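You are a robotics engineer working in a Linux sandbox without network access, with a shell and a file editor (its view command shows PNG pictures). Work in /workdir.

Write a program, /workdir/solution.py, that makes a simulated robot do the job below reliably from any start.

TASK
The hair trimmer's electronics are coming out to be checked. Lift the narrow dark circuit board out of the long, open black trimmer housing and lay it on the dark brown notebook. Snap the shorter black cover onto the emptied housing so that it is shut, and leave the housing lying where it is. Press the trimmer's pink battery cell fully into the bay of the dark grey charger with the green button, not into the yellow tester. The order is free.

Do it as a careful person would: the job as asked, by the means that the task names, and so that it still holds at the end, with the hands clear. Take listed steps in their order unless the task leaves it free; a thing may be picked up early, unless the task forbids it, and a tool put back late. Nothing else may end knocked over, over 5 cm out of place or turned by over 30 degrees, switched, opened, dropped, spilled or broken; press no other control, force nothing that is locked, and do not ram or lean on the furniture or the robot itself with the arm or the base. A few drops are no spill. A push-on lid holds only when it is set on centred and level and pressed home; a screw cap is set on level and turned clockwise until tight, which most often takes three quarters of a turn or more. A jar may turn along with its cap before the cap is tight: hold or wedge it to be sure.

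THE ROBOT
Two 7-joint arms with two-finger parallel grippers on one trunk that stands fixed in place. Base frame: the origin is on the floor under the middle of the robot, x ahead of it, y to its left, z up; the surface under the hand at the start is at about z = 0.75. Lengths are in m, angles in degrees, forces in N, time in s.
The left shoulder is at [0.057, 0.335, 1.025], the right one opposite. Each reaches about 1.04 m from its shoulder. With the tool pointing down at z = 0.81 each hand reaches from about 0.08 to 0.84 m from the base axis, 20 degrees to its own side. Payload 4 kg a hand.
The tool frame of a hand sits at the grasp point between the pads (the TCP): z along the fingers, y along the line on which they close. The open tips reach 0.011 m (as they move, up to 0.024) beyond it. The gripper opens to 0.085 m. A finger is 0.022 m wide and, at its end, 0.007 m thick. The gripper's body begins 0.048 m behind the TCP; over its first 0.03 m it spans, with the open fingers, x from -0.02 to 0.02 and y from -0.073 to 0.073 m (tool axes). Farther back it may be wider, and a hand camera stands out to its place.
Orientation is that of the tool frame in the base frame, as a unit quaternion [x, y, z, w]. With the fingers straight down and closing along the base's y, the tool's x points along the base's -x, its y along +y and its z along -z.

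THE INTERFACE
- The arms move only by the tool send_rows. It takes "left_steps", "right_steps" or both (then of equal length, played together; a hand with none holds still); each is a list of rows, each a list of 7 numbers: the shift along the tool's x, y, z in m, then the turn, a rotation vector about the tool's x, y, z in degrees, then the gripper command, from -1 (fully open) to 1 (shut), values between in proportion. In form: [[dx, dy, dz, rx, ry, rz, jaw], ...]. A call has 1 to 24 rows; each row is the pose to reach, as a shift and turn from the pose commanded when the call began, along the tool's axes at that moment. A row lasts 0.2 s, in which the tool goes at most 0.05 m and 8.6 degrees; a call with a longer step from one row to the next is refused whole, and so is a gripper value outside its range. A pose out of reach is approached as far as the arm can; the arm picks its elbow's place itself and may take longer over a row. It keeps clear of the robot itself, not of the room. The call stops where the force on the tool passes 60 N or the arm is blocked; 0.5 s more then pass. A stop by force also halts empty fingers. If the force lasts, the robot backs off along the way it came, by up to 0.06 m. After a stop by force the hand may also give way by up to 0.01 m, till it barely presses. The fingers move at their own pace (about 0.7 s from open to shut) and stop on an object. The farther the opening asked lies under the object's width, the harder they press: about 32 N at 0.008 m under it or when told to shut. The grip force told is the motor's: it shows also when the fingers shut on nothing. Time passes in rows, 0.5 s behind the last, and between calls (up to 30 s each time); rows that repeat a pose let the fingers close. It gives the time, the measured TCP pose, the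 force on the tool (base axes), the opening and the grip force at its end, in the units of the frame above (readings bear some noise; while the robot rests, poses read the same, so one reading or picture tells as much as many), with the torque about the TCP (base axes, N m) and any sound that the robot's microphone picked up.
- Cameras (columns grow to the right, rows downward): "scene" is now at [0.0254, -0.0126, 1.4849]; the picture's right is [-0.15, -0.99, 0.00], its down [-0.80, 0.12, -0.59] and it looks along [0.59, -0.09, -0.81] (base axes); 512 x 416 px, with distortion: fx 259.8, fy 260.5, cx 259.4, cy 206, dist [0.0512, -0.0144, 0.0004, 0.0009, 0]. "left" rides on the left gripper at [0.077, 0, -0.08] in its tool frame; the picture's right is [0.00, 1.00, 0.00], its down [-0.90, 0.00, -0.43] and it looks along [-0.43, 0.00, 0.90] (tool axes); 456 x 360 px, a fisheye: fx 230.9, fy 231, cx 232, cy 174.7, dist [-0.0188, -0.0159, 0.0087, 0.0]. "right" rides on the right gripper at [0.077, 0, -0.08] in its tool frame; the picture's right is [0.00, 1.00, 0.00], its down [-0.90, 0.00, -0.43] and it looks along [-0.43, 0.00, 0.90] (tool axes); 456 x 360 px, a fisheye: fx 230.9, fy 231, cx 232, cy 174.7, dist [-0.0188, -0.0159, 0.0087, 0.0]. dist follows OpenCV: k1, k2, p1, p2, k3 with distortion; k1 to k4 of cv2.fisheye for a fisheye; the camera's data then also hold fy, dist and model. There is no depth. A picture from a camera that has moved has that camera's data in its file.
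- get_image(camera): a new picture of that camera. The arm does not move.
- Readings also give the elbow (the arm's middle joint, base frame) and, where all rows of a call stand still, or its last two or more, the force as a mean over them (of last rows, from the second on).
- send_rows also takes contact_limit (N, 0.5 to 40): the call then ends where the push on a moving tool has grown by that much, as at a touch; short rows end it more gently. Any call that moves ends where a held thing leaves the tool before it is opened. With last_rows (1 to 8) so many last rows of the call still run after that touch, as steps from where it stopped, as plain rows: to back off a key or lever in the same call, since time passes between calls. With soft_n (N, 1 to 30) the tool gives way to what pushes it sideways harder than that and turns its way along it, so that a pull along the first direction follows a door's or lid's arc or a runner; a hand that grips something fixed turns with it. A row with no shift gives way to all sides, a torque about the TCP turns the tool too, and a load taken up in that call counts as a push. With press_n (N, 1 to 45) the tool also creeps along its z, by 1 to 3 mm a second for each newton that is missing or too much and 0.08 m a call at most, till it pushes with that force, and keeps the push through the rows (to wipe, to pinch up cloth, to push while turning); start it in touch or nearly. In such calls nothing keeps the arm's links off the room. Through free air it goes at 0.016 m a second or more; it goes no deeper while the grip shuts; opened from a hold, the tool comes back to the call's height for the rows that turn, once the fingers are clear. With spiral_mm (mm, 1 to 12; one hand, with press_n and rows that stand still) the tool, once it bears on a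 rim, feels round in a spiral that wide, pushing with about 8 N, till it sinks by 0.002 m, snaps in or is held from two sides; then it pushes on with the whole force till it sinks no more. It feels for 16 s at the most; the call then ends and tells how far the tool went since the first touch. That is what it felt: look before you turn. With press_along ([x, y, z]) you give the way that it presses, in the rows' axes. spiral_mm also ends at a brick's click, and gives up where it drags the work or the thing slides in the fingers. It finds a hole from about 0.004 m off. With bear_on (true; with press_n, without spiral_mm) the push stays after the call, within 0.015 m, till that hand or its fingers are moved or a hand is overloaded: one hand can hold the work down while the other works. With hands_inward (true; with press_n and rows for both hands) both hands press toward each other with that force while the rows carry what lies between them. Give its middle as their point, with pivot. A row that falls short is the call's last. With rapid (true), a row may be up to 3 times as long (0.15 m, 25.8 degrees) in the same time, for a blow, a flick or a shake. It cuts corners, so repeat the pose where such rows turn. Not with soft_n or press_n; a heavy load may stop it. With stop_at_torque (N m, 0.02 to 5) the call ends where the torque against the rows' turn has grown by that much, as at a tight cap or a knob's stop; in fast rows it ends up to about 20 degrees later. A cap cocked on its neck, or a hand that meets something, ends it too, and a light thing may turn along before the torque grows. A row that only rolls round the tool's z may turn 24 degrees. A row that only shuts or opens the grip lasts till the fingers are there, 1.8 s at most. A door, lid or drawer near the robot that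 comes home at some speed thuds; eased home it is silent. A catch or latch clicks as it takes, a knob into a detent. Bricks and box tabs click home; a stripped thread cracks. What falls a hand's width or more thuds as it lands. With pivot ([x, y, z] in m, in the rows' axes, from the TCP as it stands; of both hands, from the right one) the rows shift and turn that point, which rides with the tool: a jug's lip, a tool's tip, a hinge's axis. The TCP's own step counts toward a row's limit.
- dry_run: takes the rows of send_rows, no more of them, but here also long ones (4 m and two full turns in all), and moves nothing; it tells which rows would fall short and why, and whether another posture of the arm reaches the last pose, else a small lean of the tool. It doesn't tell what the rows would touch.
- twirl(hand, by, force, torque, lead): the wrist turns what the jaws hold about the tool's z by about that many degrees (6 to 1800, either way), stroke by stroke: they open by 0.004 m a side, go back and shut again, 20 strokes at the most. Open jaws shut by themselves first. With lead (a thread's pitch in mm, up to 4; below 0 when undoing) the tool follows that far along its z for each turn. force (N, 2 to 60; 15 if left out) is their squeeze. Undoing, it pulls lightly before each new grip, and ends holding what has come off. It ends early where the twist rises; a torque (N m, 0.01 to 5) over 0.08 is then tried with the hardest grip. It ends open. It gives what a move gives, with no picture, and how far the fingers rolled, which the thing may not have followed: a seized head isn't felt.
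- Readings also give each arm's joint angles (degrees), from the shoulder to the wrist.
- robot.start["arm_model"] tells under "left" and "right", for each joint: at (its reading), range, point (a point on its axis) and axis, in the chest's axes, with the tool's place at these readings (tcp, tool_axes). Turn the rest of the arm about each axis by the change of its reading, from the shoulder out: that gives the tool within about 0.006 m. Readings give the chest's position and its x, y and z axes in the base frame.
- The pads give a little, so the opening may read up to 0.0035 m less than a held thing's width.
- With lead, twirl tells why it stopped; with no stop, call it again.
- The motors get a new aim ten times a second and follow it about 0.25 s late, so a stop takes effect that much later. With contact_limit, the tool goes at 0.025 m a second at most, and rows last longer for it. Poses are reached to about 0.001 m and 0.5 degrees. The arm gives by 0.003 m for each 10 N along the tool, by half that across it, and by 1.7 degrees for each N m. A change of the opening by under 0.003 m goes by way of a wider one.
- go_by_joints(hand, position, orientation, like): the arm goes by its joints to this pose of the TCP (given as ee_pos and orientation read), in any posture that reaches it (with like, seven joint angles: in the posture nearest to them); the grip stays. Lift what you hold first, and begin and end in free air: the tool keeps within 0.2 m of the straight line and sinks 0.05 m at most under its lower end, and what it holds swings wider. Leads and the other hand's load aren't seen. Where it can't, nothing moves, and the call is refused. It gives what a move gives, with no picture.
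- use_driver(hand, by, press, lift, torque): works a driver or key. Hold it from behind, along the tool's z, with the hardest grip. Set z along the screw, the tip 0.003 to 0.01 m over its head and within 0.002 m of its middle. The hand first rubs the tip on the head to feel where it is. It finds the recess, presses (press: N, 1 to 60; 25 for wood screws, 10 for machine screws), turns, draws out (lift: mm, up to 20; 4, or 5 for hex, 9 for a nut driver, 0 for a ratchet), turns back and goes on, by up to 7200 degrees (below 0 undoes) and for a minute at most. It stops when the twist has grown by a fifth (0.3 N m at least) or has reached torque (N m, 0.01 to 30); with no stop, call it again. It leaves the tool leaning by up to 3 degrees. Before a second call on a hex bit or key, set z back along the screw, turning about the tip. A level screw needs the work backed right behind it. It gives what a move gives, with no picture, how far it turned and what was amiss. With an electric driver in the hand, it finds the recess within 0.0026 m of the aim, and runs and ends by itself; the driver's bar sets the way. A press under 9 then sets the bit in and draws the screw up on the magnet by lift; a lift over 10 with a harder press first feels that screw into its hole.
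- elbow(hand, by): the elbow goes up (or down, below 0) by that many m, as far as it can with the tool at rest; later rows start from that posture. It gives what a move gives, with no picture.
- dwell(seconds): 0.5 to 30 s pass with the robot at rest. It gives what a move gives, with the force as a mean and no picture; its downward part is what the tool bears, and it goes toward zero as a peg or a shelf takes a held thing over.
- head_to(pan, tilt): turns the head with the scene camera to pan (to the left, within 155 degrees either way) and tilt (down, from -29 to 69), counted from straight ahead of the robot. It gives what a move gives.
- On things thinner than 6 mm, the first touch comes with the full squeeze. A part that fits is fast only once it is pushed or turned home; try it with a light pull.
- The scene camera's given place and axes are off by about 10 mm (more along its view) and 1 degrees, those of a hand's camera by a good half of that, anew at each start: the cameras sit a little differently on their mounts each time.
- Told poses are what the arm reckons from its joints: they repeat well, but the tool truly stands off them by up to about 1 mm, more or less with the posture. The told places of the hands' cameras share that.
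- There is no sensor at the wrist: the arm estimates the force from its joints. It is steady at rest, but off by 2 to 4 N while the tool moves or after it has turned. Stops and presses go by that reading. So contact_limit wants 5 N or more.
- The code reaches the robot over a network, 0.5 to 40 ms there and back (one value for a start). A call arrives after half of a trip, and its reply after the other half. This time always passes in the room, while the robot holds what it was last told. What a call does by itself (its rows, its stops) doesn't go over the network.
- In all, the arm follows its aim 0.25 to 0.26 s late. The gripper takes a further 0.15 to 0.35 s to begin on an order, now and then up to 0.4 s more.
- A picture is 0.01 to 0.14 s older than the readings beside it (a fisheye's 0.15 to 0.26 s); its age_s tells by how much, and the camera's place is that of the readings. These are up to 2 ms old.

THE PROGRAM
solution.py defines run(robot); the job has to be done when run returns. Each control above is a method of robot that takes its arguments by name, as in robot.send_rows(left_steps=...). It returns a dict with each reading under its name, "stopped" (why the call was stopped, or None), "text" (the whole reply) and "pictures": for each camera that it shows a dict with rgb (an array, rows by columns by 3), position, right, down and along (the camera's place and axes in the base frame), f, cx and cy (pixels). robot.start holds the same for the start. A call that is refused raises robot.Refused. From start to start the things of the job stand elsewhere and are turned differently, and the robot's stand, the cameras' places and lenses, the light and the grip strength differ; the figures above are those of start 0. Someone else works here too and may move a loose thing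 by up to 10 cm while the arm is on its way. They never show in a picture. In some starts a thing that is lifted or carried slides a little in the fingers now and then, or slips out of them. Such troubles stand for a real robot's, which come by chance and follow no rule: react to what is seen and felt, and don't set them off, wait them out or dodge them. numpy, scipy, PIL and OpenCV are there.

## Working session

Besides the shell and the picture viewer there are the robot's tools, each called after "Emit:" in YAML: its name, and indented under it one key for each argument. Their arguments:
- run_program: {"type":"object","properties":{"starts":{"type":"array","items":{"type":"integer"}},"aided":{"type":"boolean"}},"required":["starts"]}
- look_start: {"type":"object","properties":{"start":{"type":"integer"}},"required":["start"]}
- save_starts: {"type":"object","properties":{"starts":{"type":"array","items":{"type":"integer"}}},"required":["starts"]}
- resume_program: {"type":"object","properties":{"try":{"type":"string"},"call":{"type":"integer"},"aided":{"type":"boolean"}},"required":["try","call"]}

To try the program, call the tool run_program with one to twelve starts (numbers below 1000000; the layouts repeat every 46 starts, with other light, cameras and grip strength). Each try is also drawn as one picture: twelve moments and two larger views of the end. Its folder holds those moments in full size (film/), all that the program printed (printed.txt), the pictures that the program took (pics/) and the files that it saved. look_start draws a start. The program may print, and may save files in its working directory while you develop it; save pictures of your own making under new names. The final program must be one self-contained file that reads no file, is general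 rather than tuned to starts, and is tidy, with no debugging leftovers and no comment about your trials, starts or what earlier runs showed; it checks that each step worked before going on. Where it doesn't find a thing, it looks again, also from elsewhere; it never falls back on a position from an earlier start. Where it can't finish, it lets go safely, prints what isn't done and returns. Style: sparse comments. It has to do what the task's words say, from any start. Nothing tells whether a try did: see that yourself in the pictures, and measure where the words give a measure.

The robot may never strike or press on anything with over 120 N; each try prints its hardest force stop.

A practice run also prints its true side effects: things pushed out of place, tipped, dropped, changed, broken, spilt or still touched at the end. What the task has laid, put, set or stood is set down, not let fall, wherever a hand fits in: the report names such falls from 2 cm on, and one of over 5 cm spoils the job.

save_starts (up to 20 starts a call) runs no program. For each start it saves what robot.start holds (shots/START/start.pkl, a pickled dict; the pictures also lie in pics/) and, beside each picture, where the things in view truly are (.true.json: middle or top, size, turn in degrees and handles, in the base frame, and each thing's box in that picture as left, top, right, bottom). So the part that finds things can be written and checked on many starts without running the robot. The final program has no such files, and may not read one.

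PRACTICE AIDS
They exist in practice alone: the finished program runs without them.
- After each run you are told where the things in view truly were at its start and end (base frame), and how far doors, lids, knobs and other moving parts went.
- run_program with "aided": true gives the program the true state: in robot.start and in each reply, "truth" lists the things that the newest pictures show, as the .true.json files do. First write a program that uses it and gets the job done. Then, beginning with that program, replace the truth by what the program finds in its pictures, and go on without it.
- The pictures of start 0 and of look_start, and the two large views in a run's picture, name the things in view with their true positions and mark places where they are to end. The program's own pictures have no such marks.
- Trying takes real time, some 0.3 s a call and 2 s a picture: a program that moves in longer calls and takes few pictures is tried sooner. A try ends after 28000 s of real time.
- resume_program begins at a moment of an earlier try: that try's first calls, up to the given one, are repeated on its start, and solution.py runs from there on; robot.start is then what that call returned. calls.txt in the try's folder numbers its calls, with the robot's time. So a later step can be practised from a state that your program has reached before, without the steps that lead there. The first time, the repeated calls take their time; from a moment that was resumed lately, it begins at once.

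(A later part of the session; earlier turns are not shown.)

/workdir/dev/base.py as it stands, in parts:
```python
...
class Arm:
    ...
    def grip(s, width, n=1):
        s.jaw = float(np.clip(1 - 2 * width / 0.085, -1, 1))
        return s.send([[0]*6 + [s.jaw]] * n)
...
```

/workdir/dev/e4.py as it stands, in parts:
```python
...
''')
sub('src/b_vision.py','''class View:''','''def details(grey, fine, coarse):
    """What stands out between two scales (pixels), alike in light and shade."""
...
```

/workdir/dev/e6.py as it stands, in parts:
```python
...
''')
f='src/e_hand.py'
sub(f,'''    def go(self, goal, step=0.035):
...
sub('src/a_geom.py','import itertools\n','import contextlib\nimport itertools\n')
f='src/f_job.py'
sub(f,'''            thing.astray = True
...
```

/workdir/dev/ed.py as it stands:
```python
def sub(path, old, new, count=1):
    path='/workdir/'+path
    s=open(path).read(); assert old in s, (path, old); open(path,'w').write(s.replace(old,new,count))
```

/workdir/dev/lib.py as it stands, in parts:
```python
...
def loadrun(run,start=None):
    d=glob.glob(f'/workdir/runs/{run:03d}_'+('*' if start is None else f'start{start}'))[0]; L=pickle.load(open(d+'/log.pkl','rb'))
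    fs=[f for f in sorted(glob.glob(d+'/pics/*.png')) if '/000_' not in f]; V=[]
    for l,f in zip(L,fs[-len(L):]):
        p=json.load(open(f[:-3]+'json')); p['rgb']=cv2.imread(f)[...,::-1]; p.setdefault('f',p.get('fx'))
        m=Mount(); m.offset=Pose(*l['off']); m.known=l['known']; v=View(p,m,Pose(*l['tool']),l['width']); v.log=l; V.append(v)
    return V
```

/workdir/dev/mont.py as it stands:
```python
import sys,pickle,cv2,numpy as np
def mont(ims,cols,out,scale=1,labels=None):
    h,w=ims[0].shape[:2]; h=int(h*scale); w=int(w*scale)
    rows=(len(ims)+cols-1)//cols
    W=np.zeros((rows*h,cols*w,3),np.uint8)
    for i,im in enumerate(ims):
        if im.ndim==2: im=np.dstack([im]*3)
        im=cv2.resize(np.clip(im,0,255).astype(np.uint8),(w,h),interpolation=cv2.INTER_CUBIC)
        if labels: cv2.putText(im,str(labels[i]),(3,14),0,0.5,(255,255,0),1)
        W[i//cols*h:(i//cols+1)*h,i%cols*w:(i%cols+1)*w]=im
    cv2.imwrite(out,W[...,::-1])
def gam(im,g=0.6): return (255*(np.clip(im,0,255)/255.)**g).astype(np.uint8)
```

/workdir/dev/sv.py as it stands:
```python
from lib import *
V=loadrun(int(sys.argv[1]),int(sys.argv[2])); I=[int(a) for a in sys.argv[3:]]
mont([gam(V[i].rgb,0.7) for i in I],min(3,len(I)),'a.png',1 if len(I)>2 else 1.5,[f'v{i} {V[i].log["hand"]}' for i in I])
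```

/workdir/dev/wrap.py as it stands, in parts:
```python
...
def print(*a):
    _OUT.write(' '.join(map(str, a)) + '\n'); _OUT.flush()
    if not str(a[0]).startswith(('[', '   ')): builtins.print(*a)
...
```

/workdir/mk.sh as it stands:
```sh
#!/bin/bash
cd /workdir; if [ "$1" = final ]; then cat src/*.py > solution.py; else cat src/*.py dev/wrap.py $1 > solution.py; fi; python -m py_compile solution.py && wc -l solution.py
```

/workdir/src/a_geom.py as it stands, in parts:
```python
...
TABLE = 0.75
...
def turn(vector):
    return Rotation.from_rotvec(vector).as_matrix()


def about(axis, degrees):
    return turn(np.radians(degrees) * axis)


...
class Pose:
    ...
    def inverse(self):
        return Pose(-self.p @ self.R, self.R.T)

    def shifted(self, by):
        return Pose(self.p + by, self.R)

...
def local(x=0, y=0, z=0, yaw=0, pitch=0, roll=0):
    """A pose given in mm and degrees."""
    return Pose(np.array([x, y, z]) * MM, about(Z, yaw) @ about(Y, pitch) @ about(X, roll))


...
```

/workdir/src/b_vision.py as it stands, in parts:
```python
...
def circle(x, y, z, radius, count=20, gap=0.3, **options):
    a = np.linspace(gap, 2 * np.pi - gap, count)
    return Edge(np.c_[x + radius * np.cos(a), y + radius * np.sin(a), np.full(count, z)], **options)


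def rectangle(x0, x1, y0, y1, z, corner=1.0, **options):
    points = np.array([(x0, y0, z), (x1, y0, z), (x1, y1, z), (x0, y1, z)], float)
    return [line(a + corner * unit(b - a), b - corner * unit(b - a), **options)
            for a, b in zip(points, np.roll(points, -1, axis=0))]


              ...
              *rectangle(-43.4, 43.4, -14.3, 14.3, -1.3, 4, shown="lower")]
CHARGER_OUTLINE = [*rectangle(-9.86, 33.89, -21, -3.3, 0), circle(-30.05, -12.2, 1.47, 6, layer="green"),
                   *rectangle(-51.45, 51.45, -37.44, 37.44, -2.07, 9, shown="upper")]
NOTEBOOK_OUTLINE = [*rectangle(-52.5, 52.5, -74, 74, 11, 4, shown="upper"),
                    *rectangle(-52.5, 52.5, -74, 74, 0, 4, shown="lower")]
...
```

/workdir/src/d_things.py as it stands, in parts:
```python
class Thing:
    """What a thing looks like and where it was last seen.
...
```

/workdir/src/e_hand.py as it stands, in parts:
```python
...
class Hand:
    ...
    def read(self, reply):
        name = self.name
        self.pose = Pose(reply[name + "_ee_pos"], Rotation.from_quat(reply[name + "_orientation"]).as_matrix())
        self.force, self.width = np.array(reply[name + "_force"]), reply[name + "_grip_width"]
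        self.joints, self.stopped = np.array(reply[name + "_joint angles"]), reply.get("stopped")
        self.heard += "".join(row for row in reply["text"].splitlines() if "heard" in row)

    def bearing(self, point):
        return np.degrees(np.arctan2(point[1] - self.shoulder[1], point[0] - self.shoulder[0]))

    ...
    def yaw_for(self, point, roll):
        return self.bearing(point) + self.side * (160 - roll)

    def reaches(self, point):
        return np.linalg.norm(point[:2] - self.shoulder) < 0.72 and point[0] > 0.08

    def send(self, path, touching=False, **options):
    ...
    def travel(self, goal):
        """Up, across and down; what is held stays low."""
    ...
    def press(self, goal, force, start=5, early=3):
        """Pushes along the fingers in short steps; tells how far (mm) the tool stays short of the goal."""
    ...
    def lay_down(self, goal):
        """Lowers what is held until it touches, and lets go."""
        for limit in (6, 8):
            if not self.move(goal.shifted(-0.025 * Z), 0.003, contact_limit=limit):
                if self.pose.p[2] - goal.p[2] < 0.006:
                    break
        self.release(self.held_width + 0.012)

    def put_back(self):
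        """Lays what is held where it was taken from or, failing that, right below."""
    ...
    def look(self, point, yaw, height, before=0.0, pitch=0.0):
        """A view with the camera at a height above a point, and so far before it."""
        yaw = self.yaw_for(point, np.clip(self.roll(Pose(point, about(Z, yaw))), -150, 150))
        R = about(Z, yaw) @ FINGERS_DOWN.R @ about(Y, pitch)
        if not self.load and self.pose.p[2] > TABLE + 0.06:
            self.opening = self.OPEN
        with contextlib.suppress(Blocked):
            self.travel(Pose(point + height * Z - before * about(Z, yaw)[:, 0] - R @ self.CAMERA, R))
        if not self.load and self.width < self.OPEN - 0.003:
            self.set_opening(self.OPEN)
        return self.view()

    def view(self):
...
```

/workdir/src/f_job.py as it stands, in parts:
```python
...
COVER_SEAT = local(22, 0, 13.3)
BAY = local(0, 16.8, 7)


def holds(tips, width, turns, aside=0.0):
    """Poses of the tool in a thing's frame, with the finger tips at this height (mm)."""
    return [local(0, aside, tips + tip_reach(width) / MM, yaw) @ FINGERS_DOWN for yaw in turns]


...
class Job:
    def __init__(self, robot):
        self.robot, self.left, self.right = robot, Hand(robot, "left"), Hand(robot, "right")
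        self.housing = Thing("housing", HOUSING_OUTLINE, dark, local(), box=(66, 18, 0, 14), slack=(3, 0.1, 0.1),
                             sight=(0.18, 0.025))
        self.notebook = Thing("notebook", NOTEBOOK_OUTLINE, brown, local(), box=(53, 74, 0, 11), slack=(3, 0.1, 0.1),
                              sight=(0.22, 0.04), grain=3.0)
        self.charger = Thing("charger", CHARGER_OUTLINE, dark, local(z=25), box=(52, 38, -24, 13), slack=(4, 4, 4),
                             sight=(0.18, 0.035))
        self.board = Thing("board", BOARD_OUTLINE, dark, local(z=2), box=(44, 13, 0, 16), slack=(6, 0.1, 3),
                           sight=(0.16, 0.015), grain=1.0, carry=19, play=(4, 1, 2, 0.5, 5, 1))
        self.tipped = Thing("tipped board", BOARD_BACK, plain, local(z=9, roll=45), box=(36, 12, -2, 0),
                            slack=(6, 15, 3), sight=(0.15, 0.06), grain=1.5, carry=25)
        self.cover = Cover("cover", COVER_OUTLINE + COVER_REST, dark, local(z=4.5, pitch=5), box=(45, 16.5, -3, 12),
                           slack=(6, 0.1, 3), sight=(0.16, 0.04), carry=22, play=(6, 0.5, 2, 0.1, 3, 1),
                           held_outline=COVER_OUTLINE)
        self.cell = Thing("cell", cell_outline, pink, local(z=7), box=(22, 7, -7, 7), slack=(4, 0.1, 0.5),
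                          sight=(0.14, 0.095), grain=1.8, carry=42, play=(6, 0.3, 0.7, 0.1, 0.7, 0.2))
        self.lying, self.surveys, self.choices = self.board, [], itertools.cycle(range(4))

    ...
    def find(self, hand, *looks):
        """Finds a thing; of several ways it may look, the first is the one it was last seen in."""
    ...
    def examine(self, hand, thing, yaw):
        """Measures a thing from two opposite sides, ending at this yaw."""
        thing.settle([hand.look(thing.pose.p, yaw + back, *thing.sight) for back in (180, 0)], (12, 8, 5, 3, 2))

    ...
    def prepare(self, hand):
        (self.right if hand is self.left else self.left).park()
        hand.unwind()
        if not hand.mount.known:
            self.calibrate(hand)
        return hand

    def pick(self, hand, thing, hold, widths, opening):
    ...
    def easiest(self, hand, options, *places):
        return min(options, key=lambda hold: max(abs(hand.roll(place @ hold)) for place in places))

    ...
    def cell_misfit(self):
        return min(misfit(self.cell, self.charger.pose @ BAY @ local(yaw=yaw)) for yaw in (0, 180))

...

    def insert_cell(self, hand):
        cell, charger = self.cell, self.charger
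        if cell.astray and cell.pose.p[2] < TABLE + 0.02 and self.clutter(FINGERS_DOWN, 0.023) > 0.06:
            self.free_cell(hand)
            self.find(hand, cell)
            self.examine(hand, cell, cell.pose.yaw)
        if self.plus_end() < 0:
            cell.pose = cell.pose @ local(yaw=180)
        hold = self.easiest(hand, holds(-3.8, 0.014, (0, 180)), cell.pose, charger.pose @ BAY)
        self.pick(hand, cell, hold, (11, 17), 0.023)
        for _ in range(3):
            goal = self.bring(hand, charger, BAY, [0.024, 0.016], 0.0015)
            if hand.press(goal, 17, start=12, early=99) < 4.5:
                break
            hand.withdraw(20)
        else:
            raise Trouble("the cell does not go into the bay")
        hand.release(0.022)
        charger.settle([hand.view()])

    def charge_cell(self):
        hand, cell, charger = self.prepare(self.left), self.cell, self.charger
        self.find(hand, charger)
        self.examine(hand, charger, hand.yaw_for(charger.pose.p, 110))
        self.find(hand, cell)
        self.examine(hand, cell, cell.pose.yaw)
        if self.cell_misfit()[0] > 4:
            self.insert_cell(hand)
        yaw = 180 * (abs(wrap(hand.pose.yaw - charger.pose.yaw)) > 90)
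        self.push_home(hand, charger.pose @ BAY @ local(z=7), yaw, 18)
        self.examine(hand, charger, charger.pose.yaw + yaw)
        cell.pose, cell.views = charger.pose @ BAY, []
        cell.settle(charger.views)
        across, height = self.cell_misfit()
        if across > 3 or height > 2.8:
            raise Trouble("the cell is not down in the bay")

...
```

View /workdir/dev/a.png

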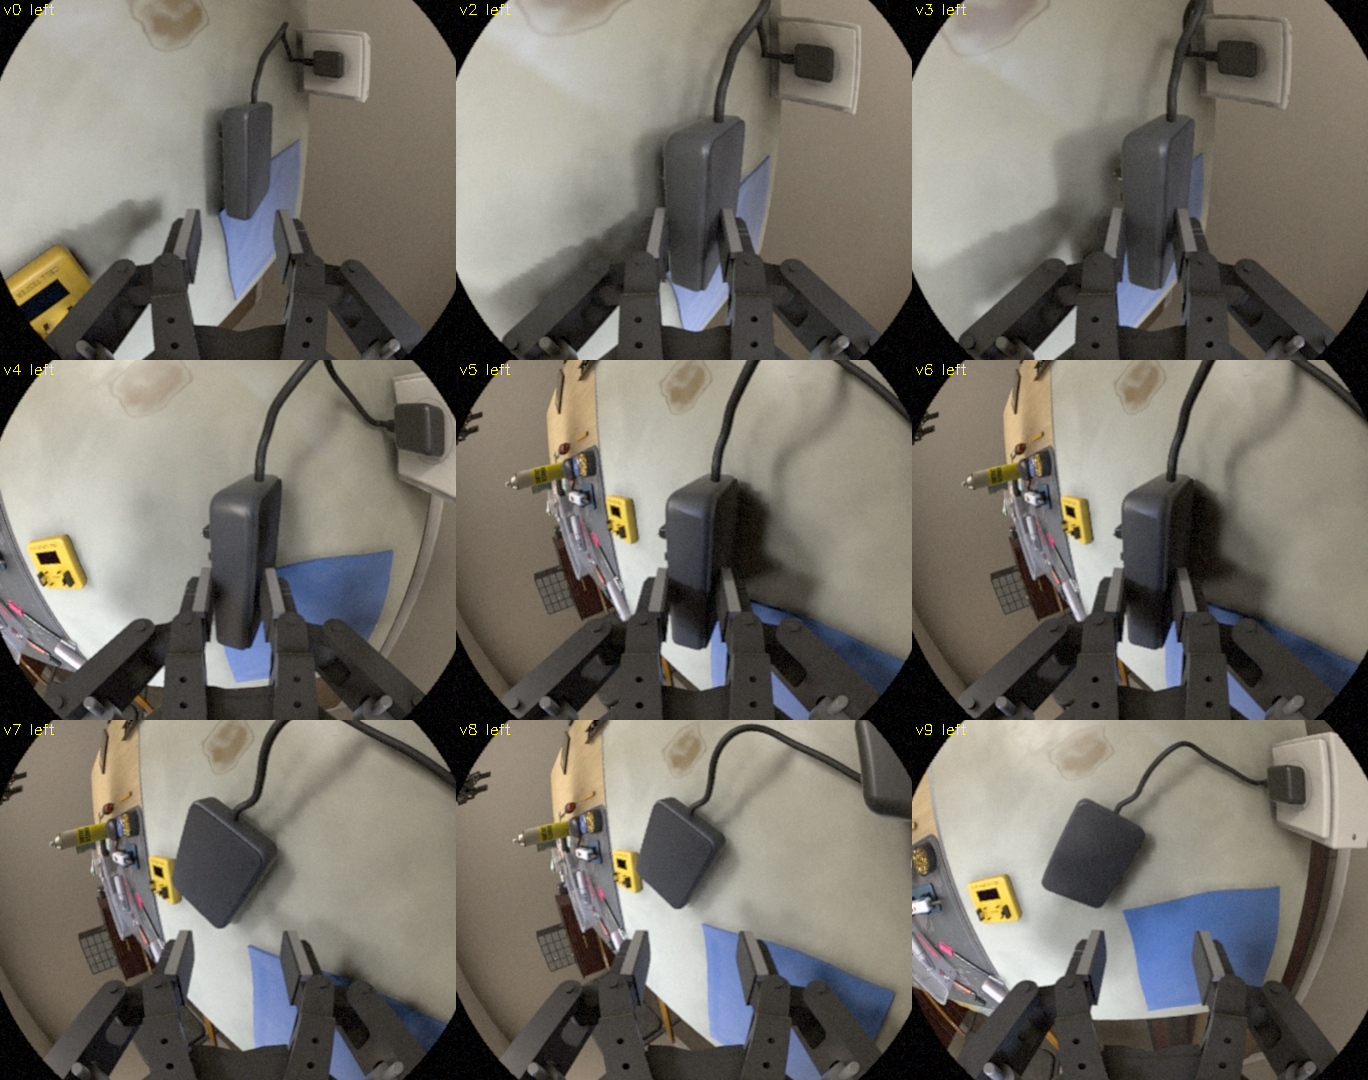

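```bash
cd /workdir/dev && head -30 ../runs/029_start5/log.txt | cut -c1-170; python sv.py 29 5 7 8 9 10 11 12; cat ../shots/5/pics/*.true.json | python -c "
import sys,re
t=sys.stdin.read(); print(len(t))"; python - <<'E'
import json,glob
for s in (5,51,97,11,57,103,39,85,131):
    T={}
    for f in glob.glob(f'/workdir/shots/{s}/pics/*.true.json'):
        d=json.load(open(f)); d=d if isinstance(d,list) else d.get('things',d)
        for t in d: T[t['name']]=t
    print(s,[(n,T[n].get('centre') or T[n].get('top'),T[n].get('yaw'),T[n].get('tilt')) for n in T if 'charger' in n or 'tester' in n or 'cloth' in n or 'housing' in n or 'battery' in n])
E
```

```text
[12 v1] confirm housing True from (415.4 4.8 751.5) y-86.9 t0.0 -> (416.5 -0.8 746.8) y90.0 t0.0 [0.99, 0.78, 0.58]
[38 v7] calibrate left (0.6 3.2 -1.9) r[-0.3, 0.4, 0.0] housing (419.8 0.9 750.4) y90.6 t0.0 m[0.86, 0.88, 0.69, 0.98, 0.93, 0.88] sh0.57 sw-0.16
Trying again: the charger is not to be seen.
Trying again: the charger is not to be seen.
Trying again: the charger is not to be seen.
Trying again: the charger is not to be seen.
Trying again: the charger is not to be seen.
Trying again: the charger is not to be seen.
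Not done: the cell is not in the charger.
[140 v38] confirm housing True from (419.8 0.9 750.4) y90.6 t0.0 -> (420.0 -2.9 747.5) y89.4 t0.0 [1.0, 1.0, 0.83]
[166 v44] calibrate right (3.2 -2.2 -2.3) r[-1.0, 0.2, 0.2] housing (419.5 1.6 749.5) y89.7 t0.1 m[0.85, 0.85, 0.83, 0.95, 0.88, 0.84] sh0.59 sw-0.21
[170 v45] confirm notebook True from (417.1 -405.8 748.8) y151.6 t0.0 -> (415.3 -404.8 750.6) y150.8 t0.0 [1.0, 1.0, 0.44]
[174 v46] confirm board True from (419.6 26.1 751.5) y89.7 t0.1 -> (418.9 25.8 752.6) y89.4 t0.9 [0.79, 0.79, 0.31]
[186 v48]    settle board (419.0 26.1 751.4) y89.9 t0.2 m[0.97, 0.9] sh0.23
[191 v49]    settle board (419.1 25.9 751.6) y89.9 t0.1 m[0.97, 0.9, 0.79] sh0.32
[195 v49] pick board w0.0482 j7 118.9
[200 v50]    grip board (0.1 -1.4 31.3) r[-2.9, -2.1, 89.7] m0.75 w0.0479
[200 v50]    settle notebook (414.8 -404.7 750.9) y150.8 t0.2 m[1.0, 1.0] sh0.41
[201 v50]    right stopped=stopped in row 5 (right hand): the force on the tool changed by as much as was asked; the commanded pose now lies on the row's line, as far alo
[203 v50] lay_down goal (416.9 -405.2 793.2) y-45.8 t3.1
[207 v51] confirm notebook True from (414.8 -404.7 750.9) y150.8 t0.2 -> (415.2 -404.7 750.6) y150.8 t0.0 [1.0, 1.0, 1.0]
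[210 v52] confirm board True from (414.3 -405.2 763.1) y43.4 t2.5 -> (415.9 -405.4 762.1) y44.2 t0.9 [0.96, 0.91, 0.3]
[216 v53] confirm housing True from (419.5 1.6 749.5) y89.7 t0.1 -> (420.6 1.0 750.2) y90.8 t0.0 [0.98, 0.98, 0.84]
[227 v55]    settle housing (420.2 0.9 749.9) y91.2 t0.0 m[0.74, 0.9] sh0.26
[232 v56] confirm cover True from (369.8 150.0 754.2) y90.0 t4.6 -> (369.8 150.4 754.3) y90.3 t4.9 [1.0, 0.8, 0.77]
[244 v58]    settle cover (369.8 150.4 754.9) y90.3 t5.0 m[0.81, 1.0] sh0.20
[249 v59]    settle cover (369.8 150.2 754.8) y90.2 t4.8 m[0.81, 1.0, 1.0] sh0.37
[253 v59] pick cover w0.0324 j7 87.7
[257 v60]    grip cover (0.0 0.5 24.9) r[0.1, 1.1, -0.5] m0.99 w0.0324
[257 v60]    settle housing (420.2 0.7 749.9) y91.2 t0.1 m[0.74, 0.9, 1.0] sh0.38
8470
5 [('trimmer housing', [0.42, 0.001, 0.757], 90.0, 0), ('battery cell', [0.497, 0.11, 0.757], 18.0, 0), ('cell charger bay', [0.793, 0.433, 0.767], 39.0, None)]
51 [('trimmer housing', [0.42, 0.001, 0.757], 90.0, 0), ('battery cell', [0.497, 0.11, 0.757], 18.0, 0), ('cell charger bay', [0.793, 0.433, 0.767], 39.0, None)]
97 [('trimmer housing', [0.42, 0.001, 0.757], 90.0, 0), ('battery cell', [0.497, 0.11, 0.757], 18.0, 0), ('cell charger bay', [0.793, 0.433, 0.767], 39.0, None)]
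11 [('trimmer housing', [0.37, -0.049, 0.757], 90.0, 0), ('battery cell', [0.258, 0.137, 0.757], -170.0, 0), ('cell charger bay', [0.658, 0.26, 0.764], -7.0, None), ('cell charger cord', [0.562, 0.348, 0.772], None, None), ('cell charger plug', [0.575, 0.427, 0.806], 0.0, 90), ('cell charger', [0.66, 0.278, 0.765], -7.0, 165)]
57 [('trimmer housing', [0.37, -0.049, 0.757], 90.0, 0), ('battery cell', [0.258, 0.137, 0.757], -170.0, 0), ('cell charger bay', [0.658, 0.26, 0.764], -7.0, None)]
103 [('trimmer housing', [0.37, -0.049, 0.757], 90.0, 0), ('battery cell', [0.258, 0.137, 0.757], -170.0, 0), ('cell charger bay', [0.658, 0.26, 0.764], -7.0, None), ('cell charger cord', [0.562, 0.348, 0.772], None, None)]
39 [('trimmer housing', [0.37, 0.051, 0.757], 90.0, 0), ('battery cell', [0.463, 0.42, 0.757], 78.0, 0), ('cell charger bay', [0.701, 0.457, 0.794], 49.0, None), ('cell charger plug', [0.575, 0.527, 0.806], 0.0, 90), ('cell charger cord', [0.586, 0.457, 0.785], None, None)]
85 [('trimmer housing', [0.37, 0.051, 0.757], 90.0, 0), ('battery cell', [0.463, 0.42, 0.757], 78.0, 0), ('cell charger bay', [0.701, 0.457, 0.794], 49.0, None), ('cell charger plug', [0.575, 0.527, 0.806], 0.0, 90), ('cell charger cord', [0.586, 0.457, 0.785], None, None)]
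131 [('trimmer housing', [0.37, 0.051, 0.757], 90.0, 0), ('battery cell', [0.463, 0.42, 0.757], 78.0, 0), ('cell charger bay', [0.701, 0.457, 0.794], 49.0, None), ('cell charger plug', [0.575, 0.527, 0.806], 0.0, 90), ('cell charger cord', [0.586, 0.457, 0.785], None, None), ('cell charger', [0.691, 0.466, 0.783], 49.0, 126)]
```

View /workdir/dev/a.png

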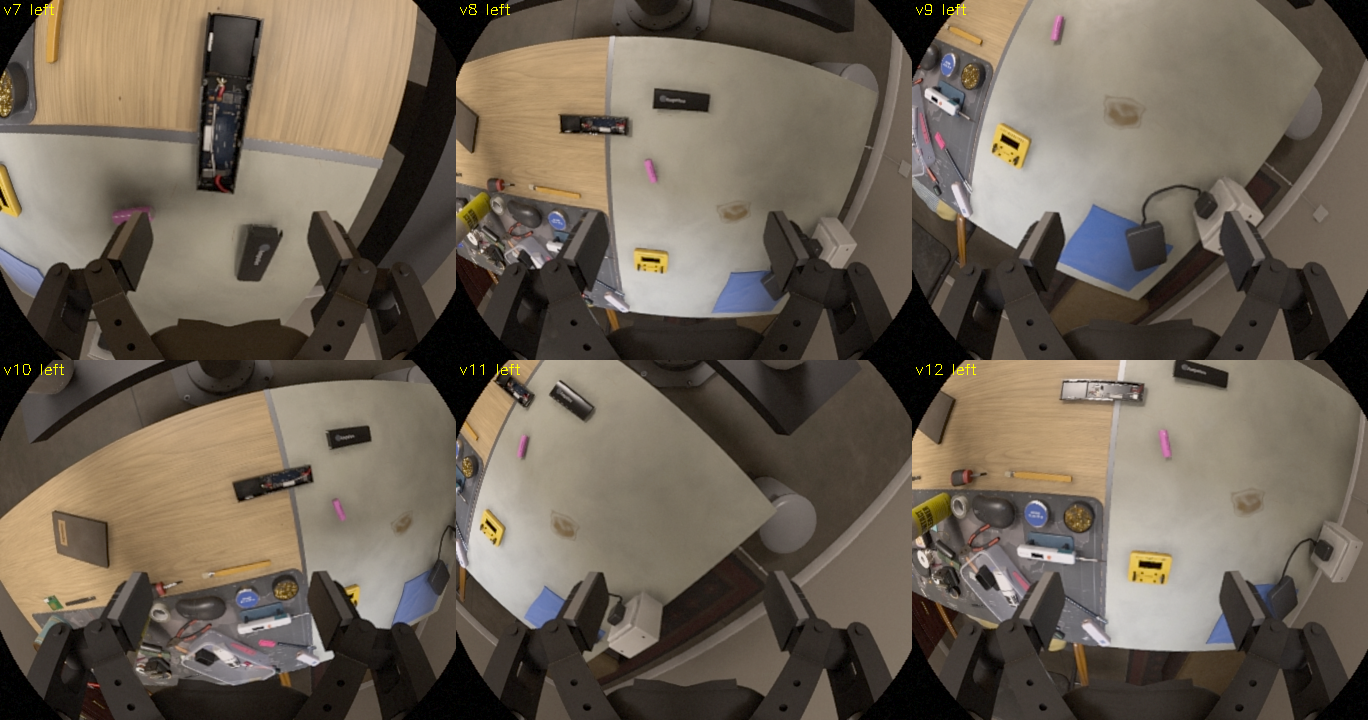

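```bash
cd /workdir && cp -r src keep/src_039 && cat dev/ed.py dev/cellonly.py && cat > dev/e8.py <<'E'
import sys; sys.path.insert(0,'/workdir/dev')
from ed import sub
sub('b_vision.py', '''CHARGER_OUTLINE = [*rectangle(-9.86, 33.89, -21, -3.3, 0), circle(-30.05, -12.2, 1.47, 6, layer="green"),
                   *rectangle(-51.45, 51.45, -37.44, 37.44, -2.07, 9, shown="upper")]
''', '''CHARGER_BACK = rectangle(-51.45, 51.45, -37.44, 37.44, -2.07, 9, shown="upper")
CHARGER_OUTLINE = [*rectangle(-9.86, 33.89, -21, -3.3, 0), circle(-30.05, -12.2, 1.47, 6, layer="green"), *CHARGER_BACK]
''')
sub('e_hand.py', '''    def reaches(self, point):
        return np.linalg.norm(point[:2] - self.shoulder) < 0.72 and point[0] > 0.08
''', '''    def distance(self, point):
        return np.linalg.norm(point[:2] - self.shoulder)

    def reaches(self, point):
        return self.distance(point) < 0.76 and point[0] > 0.08
''')
sub('e_hand.py', '''        """A view with the camera at a height above a point, and so far before it."""
''', '''        """A view with the camera at a height above a point, and so far before it; far out, the tool leans."""
''')
sub('e_hand.py', '''        if not self.load and self.pose.p[2] > TABLE + 0.06:
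''', '''        offset = height * Z - before * about(Z, yaw)[:, 0] - R @ self.CAMERA
        lean = turn(about(Z, self.bearing(point))[:, 1] * min(0, 0.7 - self.distance(point + offset)) / 0.4)
        if not self.load and self.pose.p[2] > TABLE + 0.06:
''')
sub('e_hand.py', '''Pose(point + height * Z - before * about(Z, yaw)[:, 0] - R @ self.CAMERA, R))''', '''Pose(point, lean) @ Pose(offset, R))''')
sub('f_job.py', '''BAY = local(0, 16.8, 7)
''', '''BAY = local(0, 16.8, 7)
BAY_FROM_BEHIND = local(0, -16.8, -31)
''')
sub('f_job.py', '''        self.board = Thing("board"''', '''        self.overturned = Thing("overturned charger", CHARGER_BACK, plain, local(z=33), box=(52, 38, -38, 0),
                                slack=(4, 15, 2), sight=(0.18, 0.035), carry=19)
        self.board = Thing("board"''')
sub('f_job.py', '''    def insert_cell(self, hand):
        cell, charger = self.cell, self.charger
        if cell.astray''', '''    def take_cell(self, hand, place):
        cell = self.cell
        if cell.astray''')
sub('f_job.py', '''cell.pose, charger.pose @ BAY)
        self.pick(hand, cell, hold, (11, 17), 0.023)
        for _ in range(3):
''', '''cell.pose, place)
        self.pick(hand, cell, hold, (11, 17), 0.023)

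    def insert_cell(self, hand):
        charger = self.charger
        self.take_cell(hand, charger.pose @ BAY)
        for _ in range(3):
''')
sub('f_job.py', '''    def charge_cell(self):
        hand, cell, charger = self.prepare(self.left), self.cell, self.charger
        self.find(hand, charger)
        self.examine(hand, charger, hand.yaw_for(charger.pose.p, 110))
        self.find(hand, cell)
        self.examine(hand, cell, cell.pose.yaw)
        if self.cell_misfit()[0] > 4:
''', '''    def press_charger_onto_cell(self, hand):
        """The cord flips an overturned charger back if it is righted, so it is swung about the cord's end instead."""
        cell, charger = self.cell, self.overturned
        if charger.pose.R[2, 1] > 0:
            charger.pose = charger.pose @ local(yaw=180)
        spot = Pose([*charger.pose.p[:2], TABLE], about(Z, charger.pose.yaw)) @ local(-69, -52, 7, yaw=-90)
        self.take_cell(hand, spot)
        hand.travel((spot @ hand.grip.inverse()).shifted(0.012 * Z))
        hand.view()
        hand.lay_down(spot @ hand.grip.inverse())
        self.examine(hand, cell, hand.pose.yaw)
        seat = cell.pose @ BAY_FROM_BEHIND.inverse()
        hold = self.easiest(hand, holds(-15, 0.075, (0, 180)), charger.pose, seat)
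        self.pick(hand, charger, hold, (71, 79), hand.OPEN)
        goal = seat @ hand.grip.inverse()
        hand.travel(goal.shifted(0.017 * Z))
        hand.view()
        short = hand.press(goal, 20, start=12, early=99)
        hand.view()
        hand.put_back()
        for yaw in (90, 135, 45):
            hand.look(charger.pose(np.array([0, -0.03, -0.03])), charger.pose.yaw + yaw, 0.1, 0.15, 35)

    def charge_cell(self):
        hand, cell = self.prepare(self.left), self.cell
        charger = self.find(hand, self.charger, self.overturned)
        self.examine(hand, charger, hand.yaw_for(charger.pose.p, 110))
        self.find(hand, cell)
        self.examine(hand, cell, cell.pose.yaw)
        if charger is self.overturned:
            return self.press_charger_onto_cell(hand)
        if self.cell_misfit()[0] > 4:
''')
E
python dev/e8.py && grep -n "def release" -A6 src/e_hand.py
```

```text
def sub(path, old, new, count=1):
    path='/workdir/'+path
    s=open(path).read(); assert old in s, (path, old); open(path,'w').write(s.replace(old,new,count))

DROP_WHAT = ('cell',)
Job.lay_board = Job.shut_housing = lambda self: NoneTraceback (most recent call last):
  File "/workdir/dev/e8.py", line 3, in <module>
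    sub('b_vision.py', '''CHARGER_OUTLINE = [*rectangle(-9.86, 33.89, -21, -3.3, 0), circle(-30.05, -12.2, 1.47, 6, layer="green"),
    ~~~^^^^^^^^^^^^^^^^^^^^^^^^^^^^^^^^^^^^^^^^^^^^^^^^^^^^^^^^^^^^^^^^^^^^^^^^^^^^^^^^^^^^^^^^^^^^^^^^^^^^^^^^^^^^^^^^^^^^^^^^^^^^
                       *rectangle(-51.45, 51.45, -37.44, 37.44, -2.07, 9, shown="upper")]
                       ^^^^^^^^^^^^^^^^^^^^^^^^^^^^^^^^^^^^^^^^^^^^^^^^^^^^^^^^^^^^^^^^^^
    ''', '''CHARGER_BACK = rectangle(-51.45, 51.45, -37.44, 37.44, -2.07, 9, shown="upper")
    ^^^^^^^^^^^^^^^^^^^^^^^^^^^^^^^^^^^^^^^^^^^^^^^^^^^^^^^^^^^^^^^^^^^^^^^^^^^^^^^^^^^^^^^
    CHARGER_OUTLINE = [*rectangle(-9.86, 33.89, -21, -3.3, 0), circle(-30.05, -12.2, 1.47, 6, layer="green"), *CHARGER_BACK]
    ^^^^^^^^^^^^^^^^^^^^^^^^^^^^^^^^^^^^^^^^^^^^^^^^^^^^^^^^^^^^^^^^^^^^^^^^^^^^^^^^^^^^^^^^^^^^^^^^^^^^^^^^^^^^^^^^^^^^^^^^
    ''')
    ^^^^
  File "/workdir/dev/ed.py", line 3, in sub
    s=open(path).read(); assert old in s, (path, old); open(path,'w').write(s.replace(old,new,count))
      ~~~~^^^^^^
FileNotFoundError: [Errno 2] No such file or directory: '/workdir/b_vision.py'
```

```bash
cd /workdir && sed -i "s/^sub('/sub('src\//" dev/e8.py && python dev/e8.py && ./mk.sh dev/cellonly.py
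```

```text
1180 solution.py
```

Emit:
run_program:
  starts: [11,5]

```text
start 11: the program ran to its end; ended at 279 s after 175 calls; force stops 0; side effects: none; picture: runs/040_start11/film.png
truly, at the start (base frame, m): circuit board middle [0.37, -0.028, 0.76], turned 90.0 degrees; dark notebook middle [0.289, -0.438, 0.755], turned -131.0 degrees; trimmer housing middle [0.37, -0.049, 0.757], turned 90.0 degrees; battery cell middle [0.258, 0.137, 0.757], turned -170.0 degrees; cell charger bay top [0.658, 0.26, 0.764], turned -7.0 degrees; cell charger cord middle [0.562, 0.348, 0.772]; contact cleaner nozzle middle [0.584, -0.416, 0.964], slid to -0.0 (shut 0.0, open 0.003); cell charger plug middle [0.575, 0.427, 0.806], turned 0.0 degrees; cell charger middle [0.66, 0.278, 0.765], turned -7.0 degrees; flux tin lid middle [0.584, -0.148, 0.768], turned 90.0 degrees; flux brush middle [0.518, -0.153, 0.754], turned -92.0 degrees; computer mouse middle [0.585, -0.25, 0.772], turned 174.0 degrees; flux tin middle [0.584, -0.148, 0.761], turned 90.0 degrees; cordless soldering iron middle [0.654, -0.1, 0.784], turned 90.0 degrees; brass wool pot middle [0.584, -0.068, 0.766], turned 90.0 degrees; contact cleaner can middle [0.584, -0.408, 0.853], turned 90.0 degrees
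truly, at the end (base frame, m): circuit board middle [0.37, -0.028, 0.76], turned 90.0 degrees; dark notebook middle [0.289, -0.438, 0.755], turned -131.0 degrees; trimmer housing middle [0.37, -0.049, 0.757], turned 90.0 degrees; cell charger bay top [0.656, 0.259, 0.764], turned -16.0 degrees; contact cleaner nozzle middle [0.584, -0.416, 0.964], slid to -0.0 (shut 0.0, open 0.003); contact cleaner can middle [0.584, -0.408, 0.853], turned 90.0 degrees; notebook cover middle [0.289, -0.438, 0.761], turned to -0.0 degrees (shut 0.0, open 178.0); cell charger plug middle [0.575, 0.427, 0.806], turned 0.0 degrees; stubby screwdriver middle [0.518, -0.31, 0.766], turned 95.0 degrees; cell charger cord middle [0.564, 0.35, 0.772]; clear tape roll middle [0.582, -0.348, 0.762], turned 90.0 degrees; computer mouse middle [0.585, -0.25, 0.772], turned 174.0 degrees; stiff cleaning brush middle [0.522, -0.582, 0.754], turned 93.0 degrees; trimmer cover middle [0.32, 0.101, 0.758], turned 90.0 degrees; flux brush middle [0.518, -0.153, 0.754], turned -92.0 degrees; thermal pad blister pack middle [0.62, -0.485, 0.756], turned 78.0 degrees
truly, parts that move: contact cleaner nozzle slides from 0 (shut) to 3 (open) mm: -0 at the start, -0 to -0 on the way, -0 at the end; notebook cover turns from 0 (shut) to 178 (open) degrees: -0 at the start, -0 to -0 on the way, -0 at the end; trimmer power button slides from 0 (shut) to 1 (open) mm: -0 at the start, -0 to -0 on the way, -0 at the end; circuit board spring contact slides from -1 (shut) to 2 (open) mm: -0.6 at the start, -0.6 to -0.6 on the way, -0.6 at the end; motor spring clip slides from -1 (shut) to 1 (open) mm: -0.6 at the start, -0.6 to -0.6 on the way, -0.6 at the end; soldering iron button slides from 0 (shut) to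 1 (open) mm: -0 at the start, -0 to -0 on the way, -0 at the end; cell tester spring contact slides from -1 (shut) to 2 (open) mm: -0.6 at the start, -0.6 to -0.6 on the way, -0.6 at the end; power bank button slides from 0 (shut) to 1 (open) mm: -0 at the start, -0 to -0 on the way, -0 at the end
Not done: the cover is not on the housing.

start 5: the program ran to its end; ended at 609 s after 246 calls; force stops 0; side effects: none; picture: runs/040_start5/film.png
truly, at the start (base frame, m): circuit board middle [0.42, 0.022, 0.76], turned 90.0 degrees; dark notebook middle [0.415, -0.405, 0.755], turned 151.0 degrees; trimmer housing middle [0.42, 0.001, 0.757], turned 90.0 degrees; battery cell middle [0.497, 0.11, 0.757], turned 18.0 degrees; cell charger bay top [0.793, 0.433, 0.767], turned 39.0 degrees; flux brush middle [0.568, -0.103, 0.754], turned -92.0 degrees; flux tin lid middle [0.634, -0.098, 0.768], turned 90.0 degrees; flux tin middle [0.634, -0.098, 0.761], turned 90.0 degrees; computer mouse middle [0.635, -0.2, 0.772], turned 174.0 degrees; contact cleaner nozzle middle [0.634, -0.366, 0.964], slid to -0.0 (shut 0.0, open 0.003); brass wool pot middle [0.634, -0.018, 0.766], turned 90.0 degrees; trimmer cover middle [0.37, 0.151, 0.758], turned 90.0 degrees; cordless soldering iron middle [0.704, -0.05, 0.784], turned 90.0 degrees; stubby screwdriver middle [0.568, -0.26, 0.766], turned 95.0 degrees; trimmer power button middle [0.369, 0.122, 0.761], slid to -0.0 (shut 0.0, open 0.001); circuit board spring contact middle [0.417, 0.003, 0.759], slid to -0.0006 (shut -0.001, open 0.002)
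truly, at the end (base frame, m): circuit board middle [0.42, 0.022, 0.76], turned 90.0 degrees; dark notebook middle [0.415, -0.405, 0.755], turned 151.0 degrees; trimmer housing middle [0.42, 0.001, 0.757], turned 90.0 degrees; battery cell middle [0.497, 0.11, 0.757], turned 18.0 degrees; cell charger bay top [0.793, 0.433, 0.767], turned 39.0 degrees; contact cleaner nozzle middle [0.634, -0.366, 0.964], slid to -0.0 (shut 0.0, open 0.003); notebook cover middle [0.415, -0.405, 0.761], turned to -0.0 degrees (shut 0.0, open 178.0); contact cleaner can middle [0.634, -0.358, 0.853], turned 90.0 degrees; trimmer cover middle [0.37, 0.151, 0.758], turned 90.0 degrees; stubby screwdriver middle [0.568, -0.26, 0.766], turned 95.0 degrees; cell charger plug middle [0.625, 0.477, 0.806], turned 0.0 degrees; trimmer power button middle [0.369, 0.122, 0.761], slid to -0.0 (shut 0.0, open 0.001); stiff cleaning brush middle [0.572, -0.532, 0.754], turned 93.0 degrees; clear tape roll middle [0.632, -0.298, 0.762], turned 90.0 degrees; cell charger cord middle [0.663, 0.415, 0.779]; computer mouse middle [0.635, -0.2, 0.772], turned 174.0 degrees
truly, parts that move: contact cleaner nozzle slides from 0 (shut) to 3 (open) mm: -0 at the start, -0 to -0 on the way, -0 at the end; trimmer power button slides from 0 (shut) to 1 (open) mm: -0 at the start, -0 to -0 on the way, -0 at the end; circuit board spring contact slides from -1 (shut) to 2 (open) mm: -0.6 at the start, -0.6 to -0.6 on the way, -0.6 at the end; notebook cover turns from 0 (shut) to 178 (open) degrees: -0 at the start, -0 to -0 on the way, -0 at the end; motor spring clip slides from -1 (shut) to 1 (open) mm: -0.6 at the start, -0.6 to -0.6 on the way, -0.6 at the end; soldering iron button slides from 0 (shut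) to 1 (open) mm: -0 at the start, -0 to -0 on the way, -0 at the end
Setback: the charger is not to be seen.
Setback: the charger is not to be seen.
Setback: the charger is not to be seen.
Setback: the charger is not to be seen.
Setback: the charger is not to be seen.
Setback: the charger is not to be seen.
Not done: the cell is not in the charger; the cover is not on the housing.
```

```bash
cd /workdir/dev && cut -c1-330 ../runs/040_start11/log.txt | grep -v park; head -14 ../runs/040_start5/log.txt | cut -c1-200; python - <<'E'
from lib import *
V=loadrun(40,11); n=len(V); I=list(range(n-9,n))
mont([gam(V[i].rgb,0.7) for i in I],3,'a.png',1,[f'v{i}' for i in I])
E
```

```text
[4 v-1] unwind left [-20.0, 28.0, -48.2, 91.2, 21.8, 70.5, 147.8]
[12 v1] confirm housing True from (371.9 -36.0 745.8) y-87.5 t0.0 -> (373.9 -46.9 745.5) y89.5 t0.0 [1.0, 0.91, 0.77]
[39 v7] calibrate left (-2.4 -2.0 -5.2) r[-0.1, -0.4, -0.1] housing (369.1 -49.9 750.3) y90.1 t0.0 m[0.86, 0.77, 0.83, 0.97, 0.91, 0.94] sh0.56 sw-0.21
[59 v13] confirm overturned charger True from (664.7 271.5 783.3) y-6.7 t6.0 -> (659.8 282.6 782.7) y172.1 t14.7 [0.86, 0.86, 0.0]
[67 v15]    settle overturned charger (659.9 282.3 782.5) y172.1 t14.7 m[0.91, 0.94] sh0.36
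[71 v16] confirm cell True from (259.3 136.1 760.4) y10.8 t0.0 -> (257.0 136.3 758.3) y10.3 t0.2 [1.0, 1.0, 0.5]
[83 v18]    settle cell (257.1 136.3 758.1) y10.0 t0.4 m[1.0, 1.0] sh0.29
[88 v19]    settle cell (257.1 136.1 758.2) y-169.7 t0.6 m[1.0, 1.0, 1.0] sh0.41
[92 v19] pick cell w0.0141 j [35.0, 26.0, -14.0, 137.0, 22.0, 18.0, 102.0]
[97 v20]    grip cell (0.1 0.5 20.6) r[0.9, 0.1, 179.9] m1.00 w0.0141
[98 v20]    left stopped=stopped in row 7 (left hand): the force on the tool changed by as much as was asked; the commanded pose now lies on the row's line, as far along as the tool got [] at (585.3 239.6 778.6) y82.1 t0.6 j [10.0, 48.0, 0.0, 87.0, 0.0, 46.0, 88.0]
[100 v20] lay_down goal (584.8 240.2 777.6) y82.2 t0.6
[113 v22]    settle cell (580.4 240.9 757.7) y-98.3 t0.4 m[1.0, 1.0] sh0.15
[122 v23] pick overturned charger w0.076 j [3.0, 53.0, 13.0, 72.0, -30.0, 60.0, 28.0]
[126 v24]    grip overturned charger (-0.4 0.0 -0.5) r[-0.3, -0.2, 179.8] m1.00 w0.076
[148 v24] press short -5.7 heard ''  799.3:1 799.0:4 798.9:5 798.8:8 798.7:10 797.8:13 797.3:13 795.2:13 794.7:14 787.9:6 787.9:7 787.7:10 787.7:11 787.2:13 786.3:14 785.3:14 782.9:15 782.8:16 782.8:18 782.5:20
[150 v25]    grip overturned charger (-0.4 0.0 -0.5) r[-0.3, -0.2, 179.8] m1.00 w0.076
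[154 v25]    left stopped=stopped in row 9 (left hand): the force on the tool changed by as much as was asked; the commanded pose now lies on the row's line, as far along as the tool got [] at (657.3 283.3 780.6) y172.4 t15.0 j [3.0, 55.0, 13.0, 72.0, -30.0, 58.0, 29.0]
[156 v25] lay_down goal (657.5 282.8 782.2) y172.2 t14.7
[159 v25]    left stopped=stopped in row 4 (left hand): the force on the tool changed by as much as was asked; the commanded pose now lies on the row's line, as far along as the tool got [] at (635.0 116.1 772.0) y81.9 t35.1 j [-5.0, 62.0, -18.0, 71.0, -24.0, 53.0, 110.0]
[165 v26]    left stopped=stopped in row 4 (left hand): the force on the tool changed by as much as was asked; the commanded pose now lies on the row's line, as far along as the tool got [] at (733.6 142.8 765.2) y127.2 t35.7 j [-4.0, 59.0, -16.0, 80.0, -38.0, 23.0, 84.0]
[171 v27]    left stopped=stopped in row 4 (left hand): the force on the tool changed by as much as was asked; the commanded pose now lies on the row's line, as far along as the tool got [] at (547.1 167.5 765.2) y36.9 t35.0 j [-5.0, 67.0, -24.0, 62.0, -3.0, 78.0, 135.0]
Not done: the cover is not on the housing.
[4 v-1]    park right range [[-31.0, 1.0, -35.0, 66.0, 0.0, 74.0, 141.0], [6.0, 35.0, -21.0, 105.0, 19.0, 86.0, 146.0]]
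[4 v-1] unwind left [-19.2, 28.1, -47.7, 90.7, 21.7, 70.8, 147.7]
[12 v1] confirm housing True from (415.0 1.9 754.0) y90.2 t0.0 -> (416.7 -1.0 747.1) y90.1 t0.0 [0.97, 0.74, 0.63]
[38 v7] calibrate left (0.7 3.2 -2.5) r[-0.4, 0.3, 0.2] housing (419.7 1.1 750.8) y90.4 t0.1 m[0.83, 0.86, 0.67, 0.98, 0.9, 0.96] sh0.67 sw-0.13
[55 v12]    left stopped=None ['left hand out of reach, approached as far as the arm can: row 13 (row 13: joint 4 at its end (1 is at the shoulder); short by 0.021 m and 2.0 degrees)'] at (760.0 429.7
[56 v12]    left stopped=None ['left hand out of reach, approached as far as the arm can: row 1 (row 1: joint 4 at its end (1 is at the shoulder); short by 0.022 m and 2.0 degrees)'] at (761.3 433.8 1
[57 v12]    left stopped=None ['left hand out of reach, approached as far as the arm can: row 1 (row 1: joint 4 at its end (1 is at the shoulder); short by 0.021 m and 2.0 degrees)'] at (762.6 437.4 1
[57 v12] confirm overturned charger False from (782.0 452.7 787.1) y39.2 t14.9 ->  [0.93, 0.93, 0.37]
Setback: the charger is not to be seen.
[74 v17]    park right range [[-31.0, 1.0, -35.0, 66.0, 0.0, 74.0, 141.0], [6.0, 35.0, -21.0, 105.0, 19.0, 86.0, 146.0]]
[74 v17] unwind left [18.8, 36.0, -15.9, 58.5, 9.2, 86.6, 140.6]
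[90 v22]    left stopped=None ['left hand out of reach, approached as far as the arm can: row 13 (row 13: joint 4 at its end (1 is at the shoulder); short by 0.02 m and 2.0 degrees)'] at (760.8 431.5 
[91 v22]    left stopped=None ['left hand out of reach, approached as far as the arm can: row 1 (row 1: joint 4 at its end (1 is at the shoulder); short by 0.021 m and 2.0 degrees)'] at (762.3 436.0 1
[92 v22]    left stopped=None ['left hand out of reach, approached as far as the arm can: row 1 (row 1: joint 4 at its end (1 is at the shoulder); short by 0.02 m and 1.0 degrees)'] at (764.0 439.7 10
```

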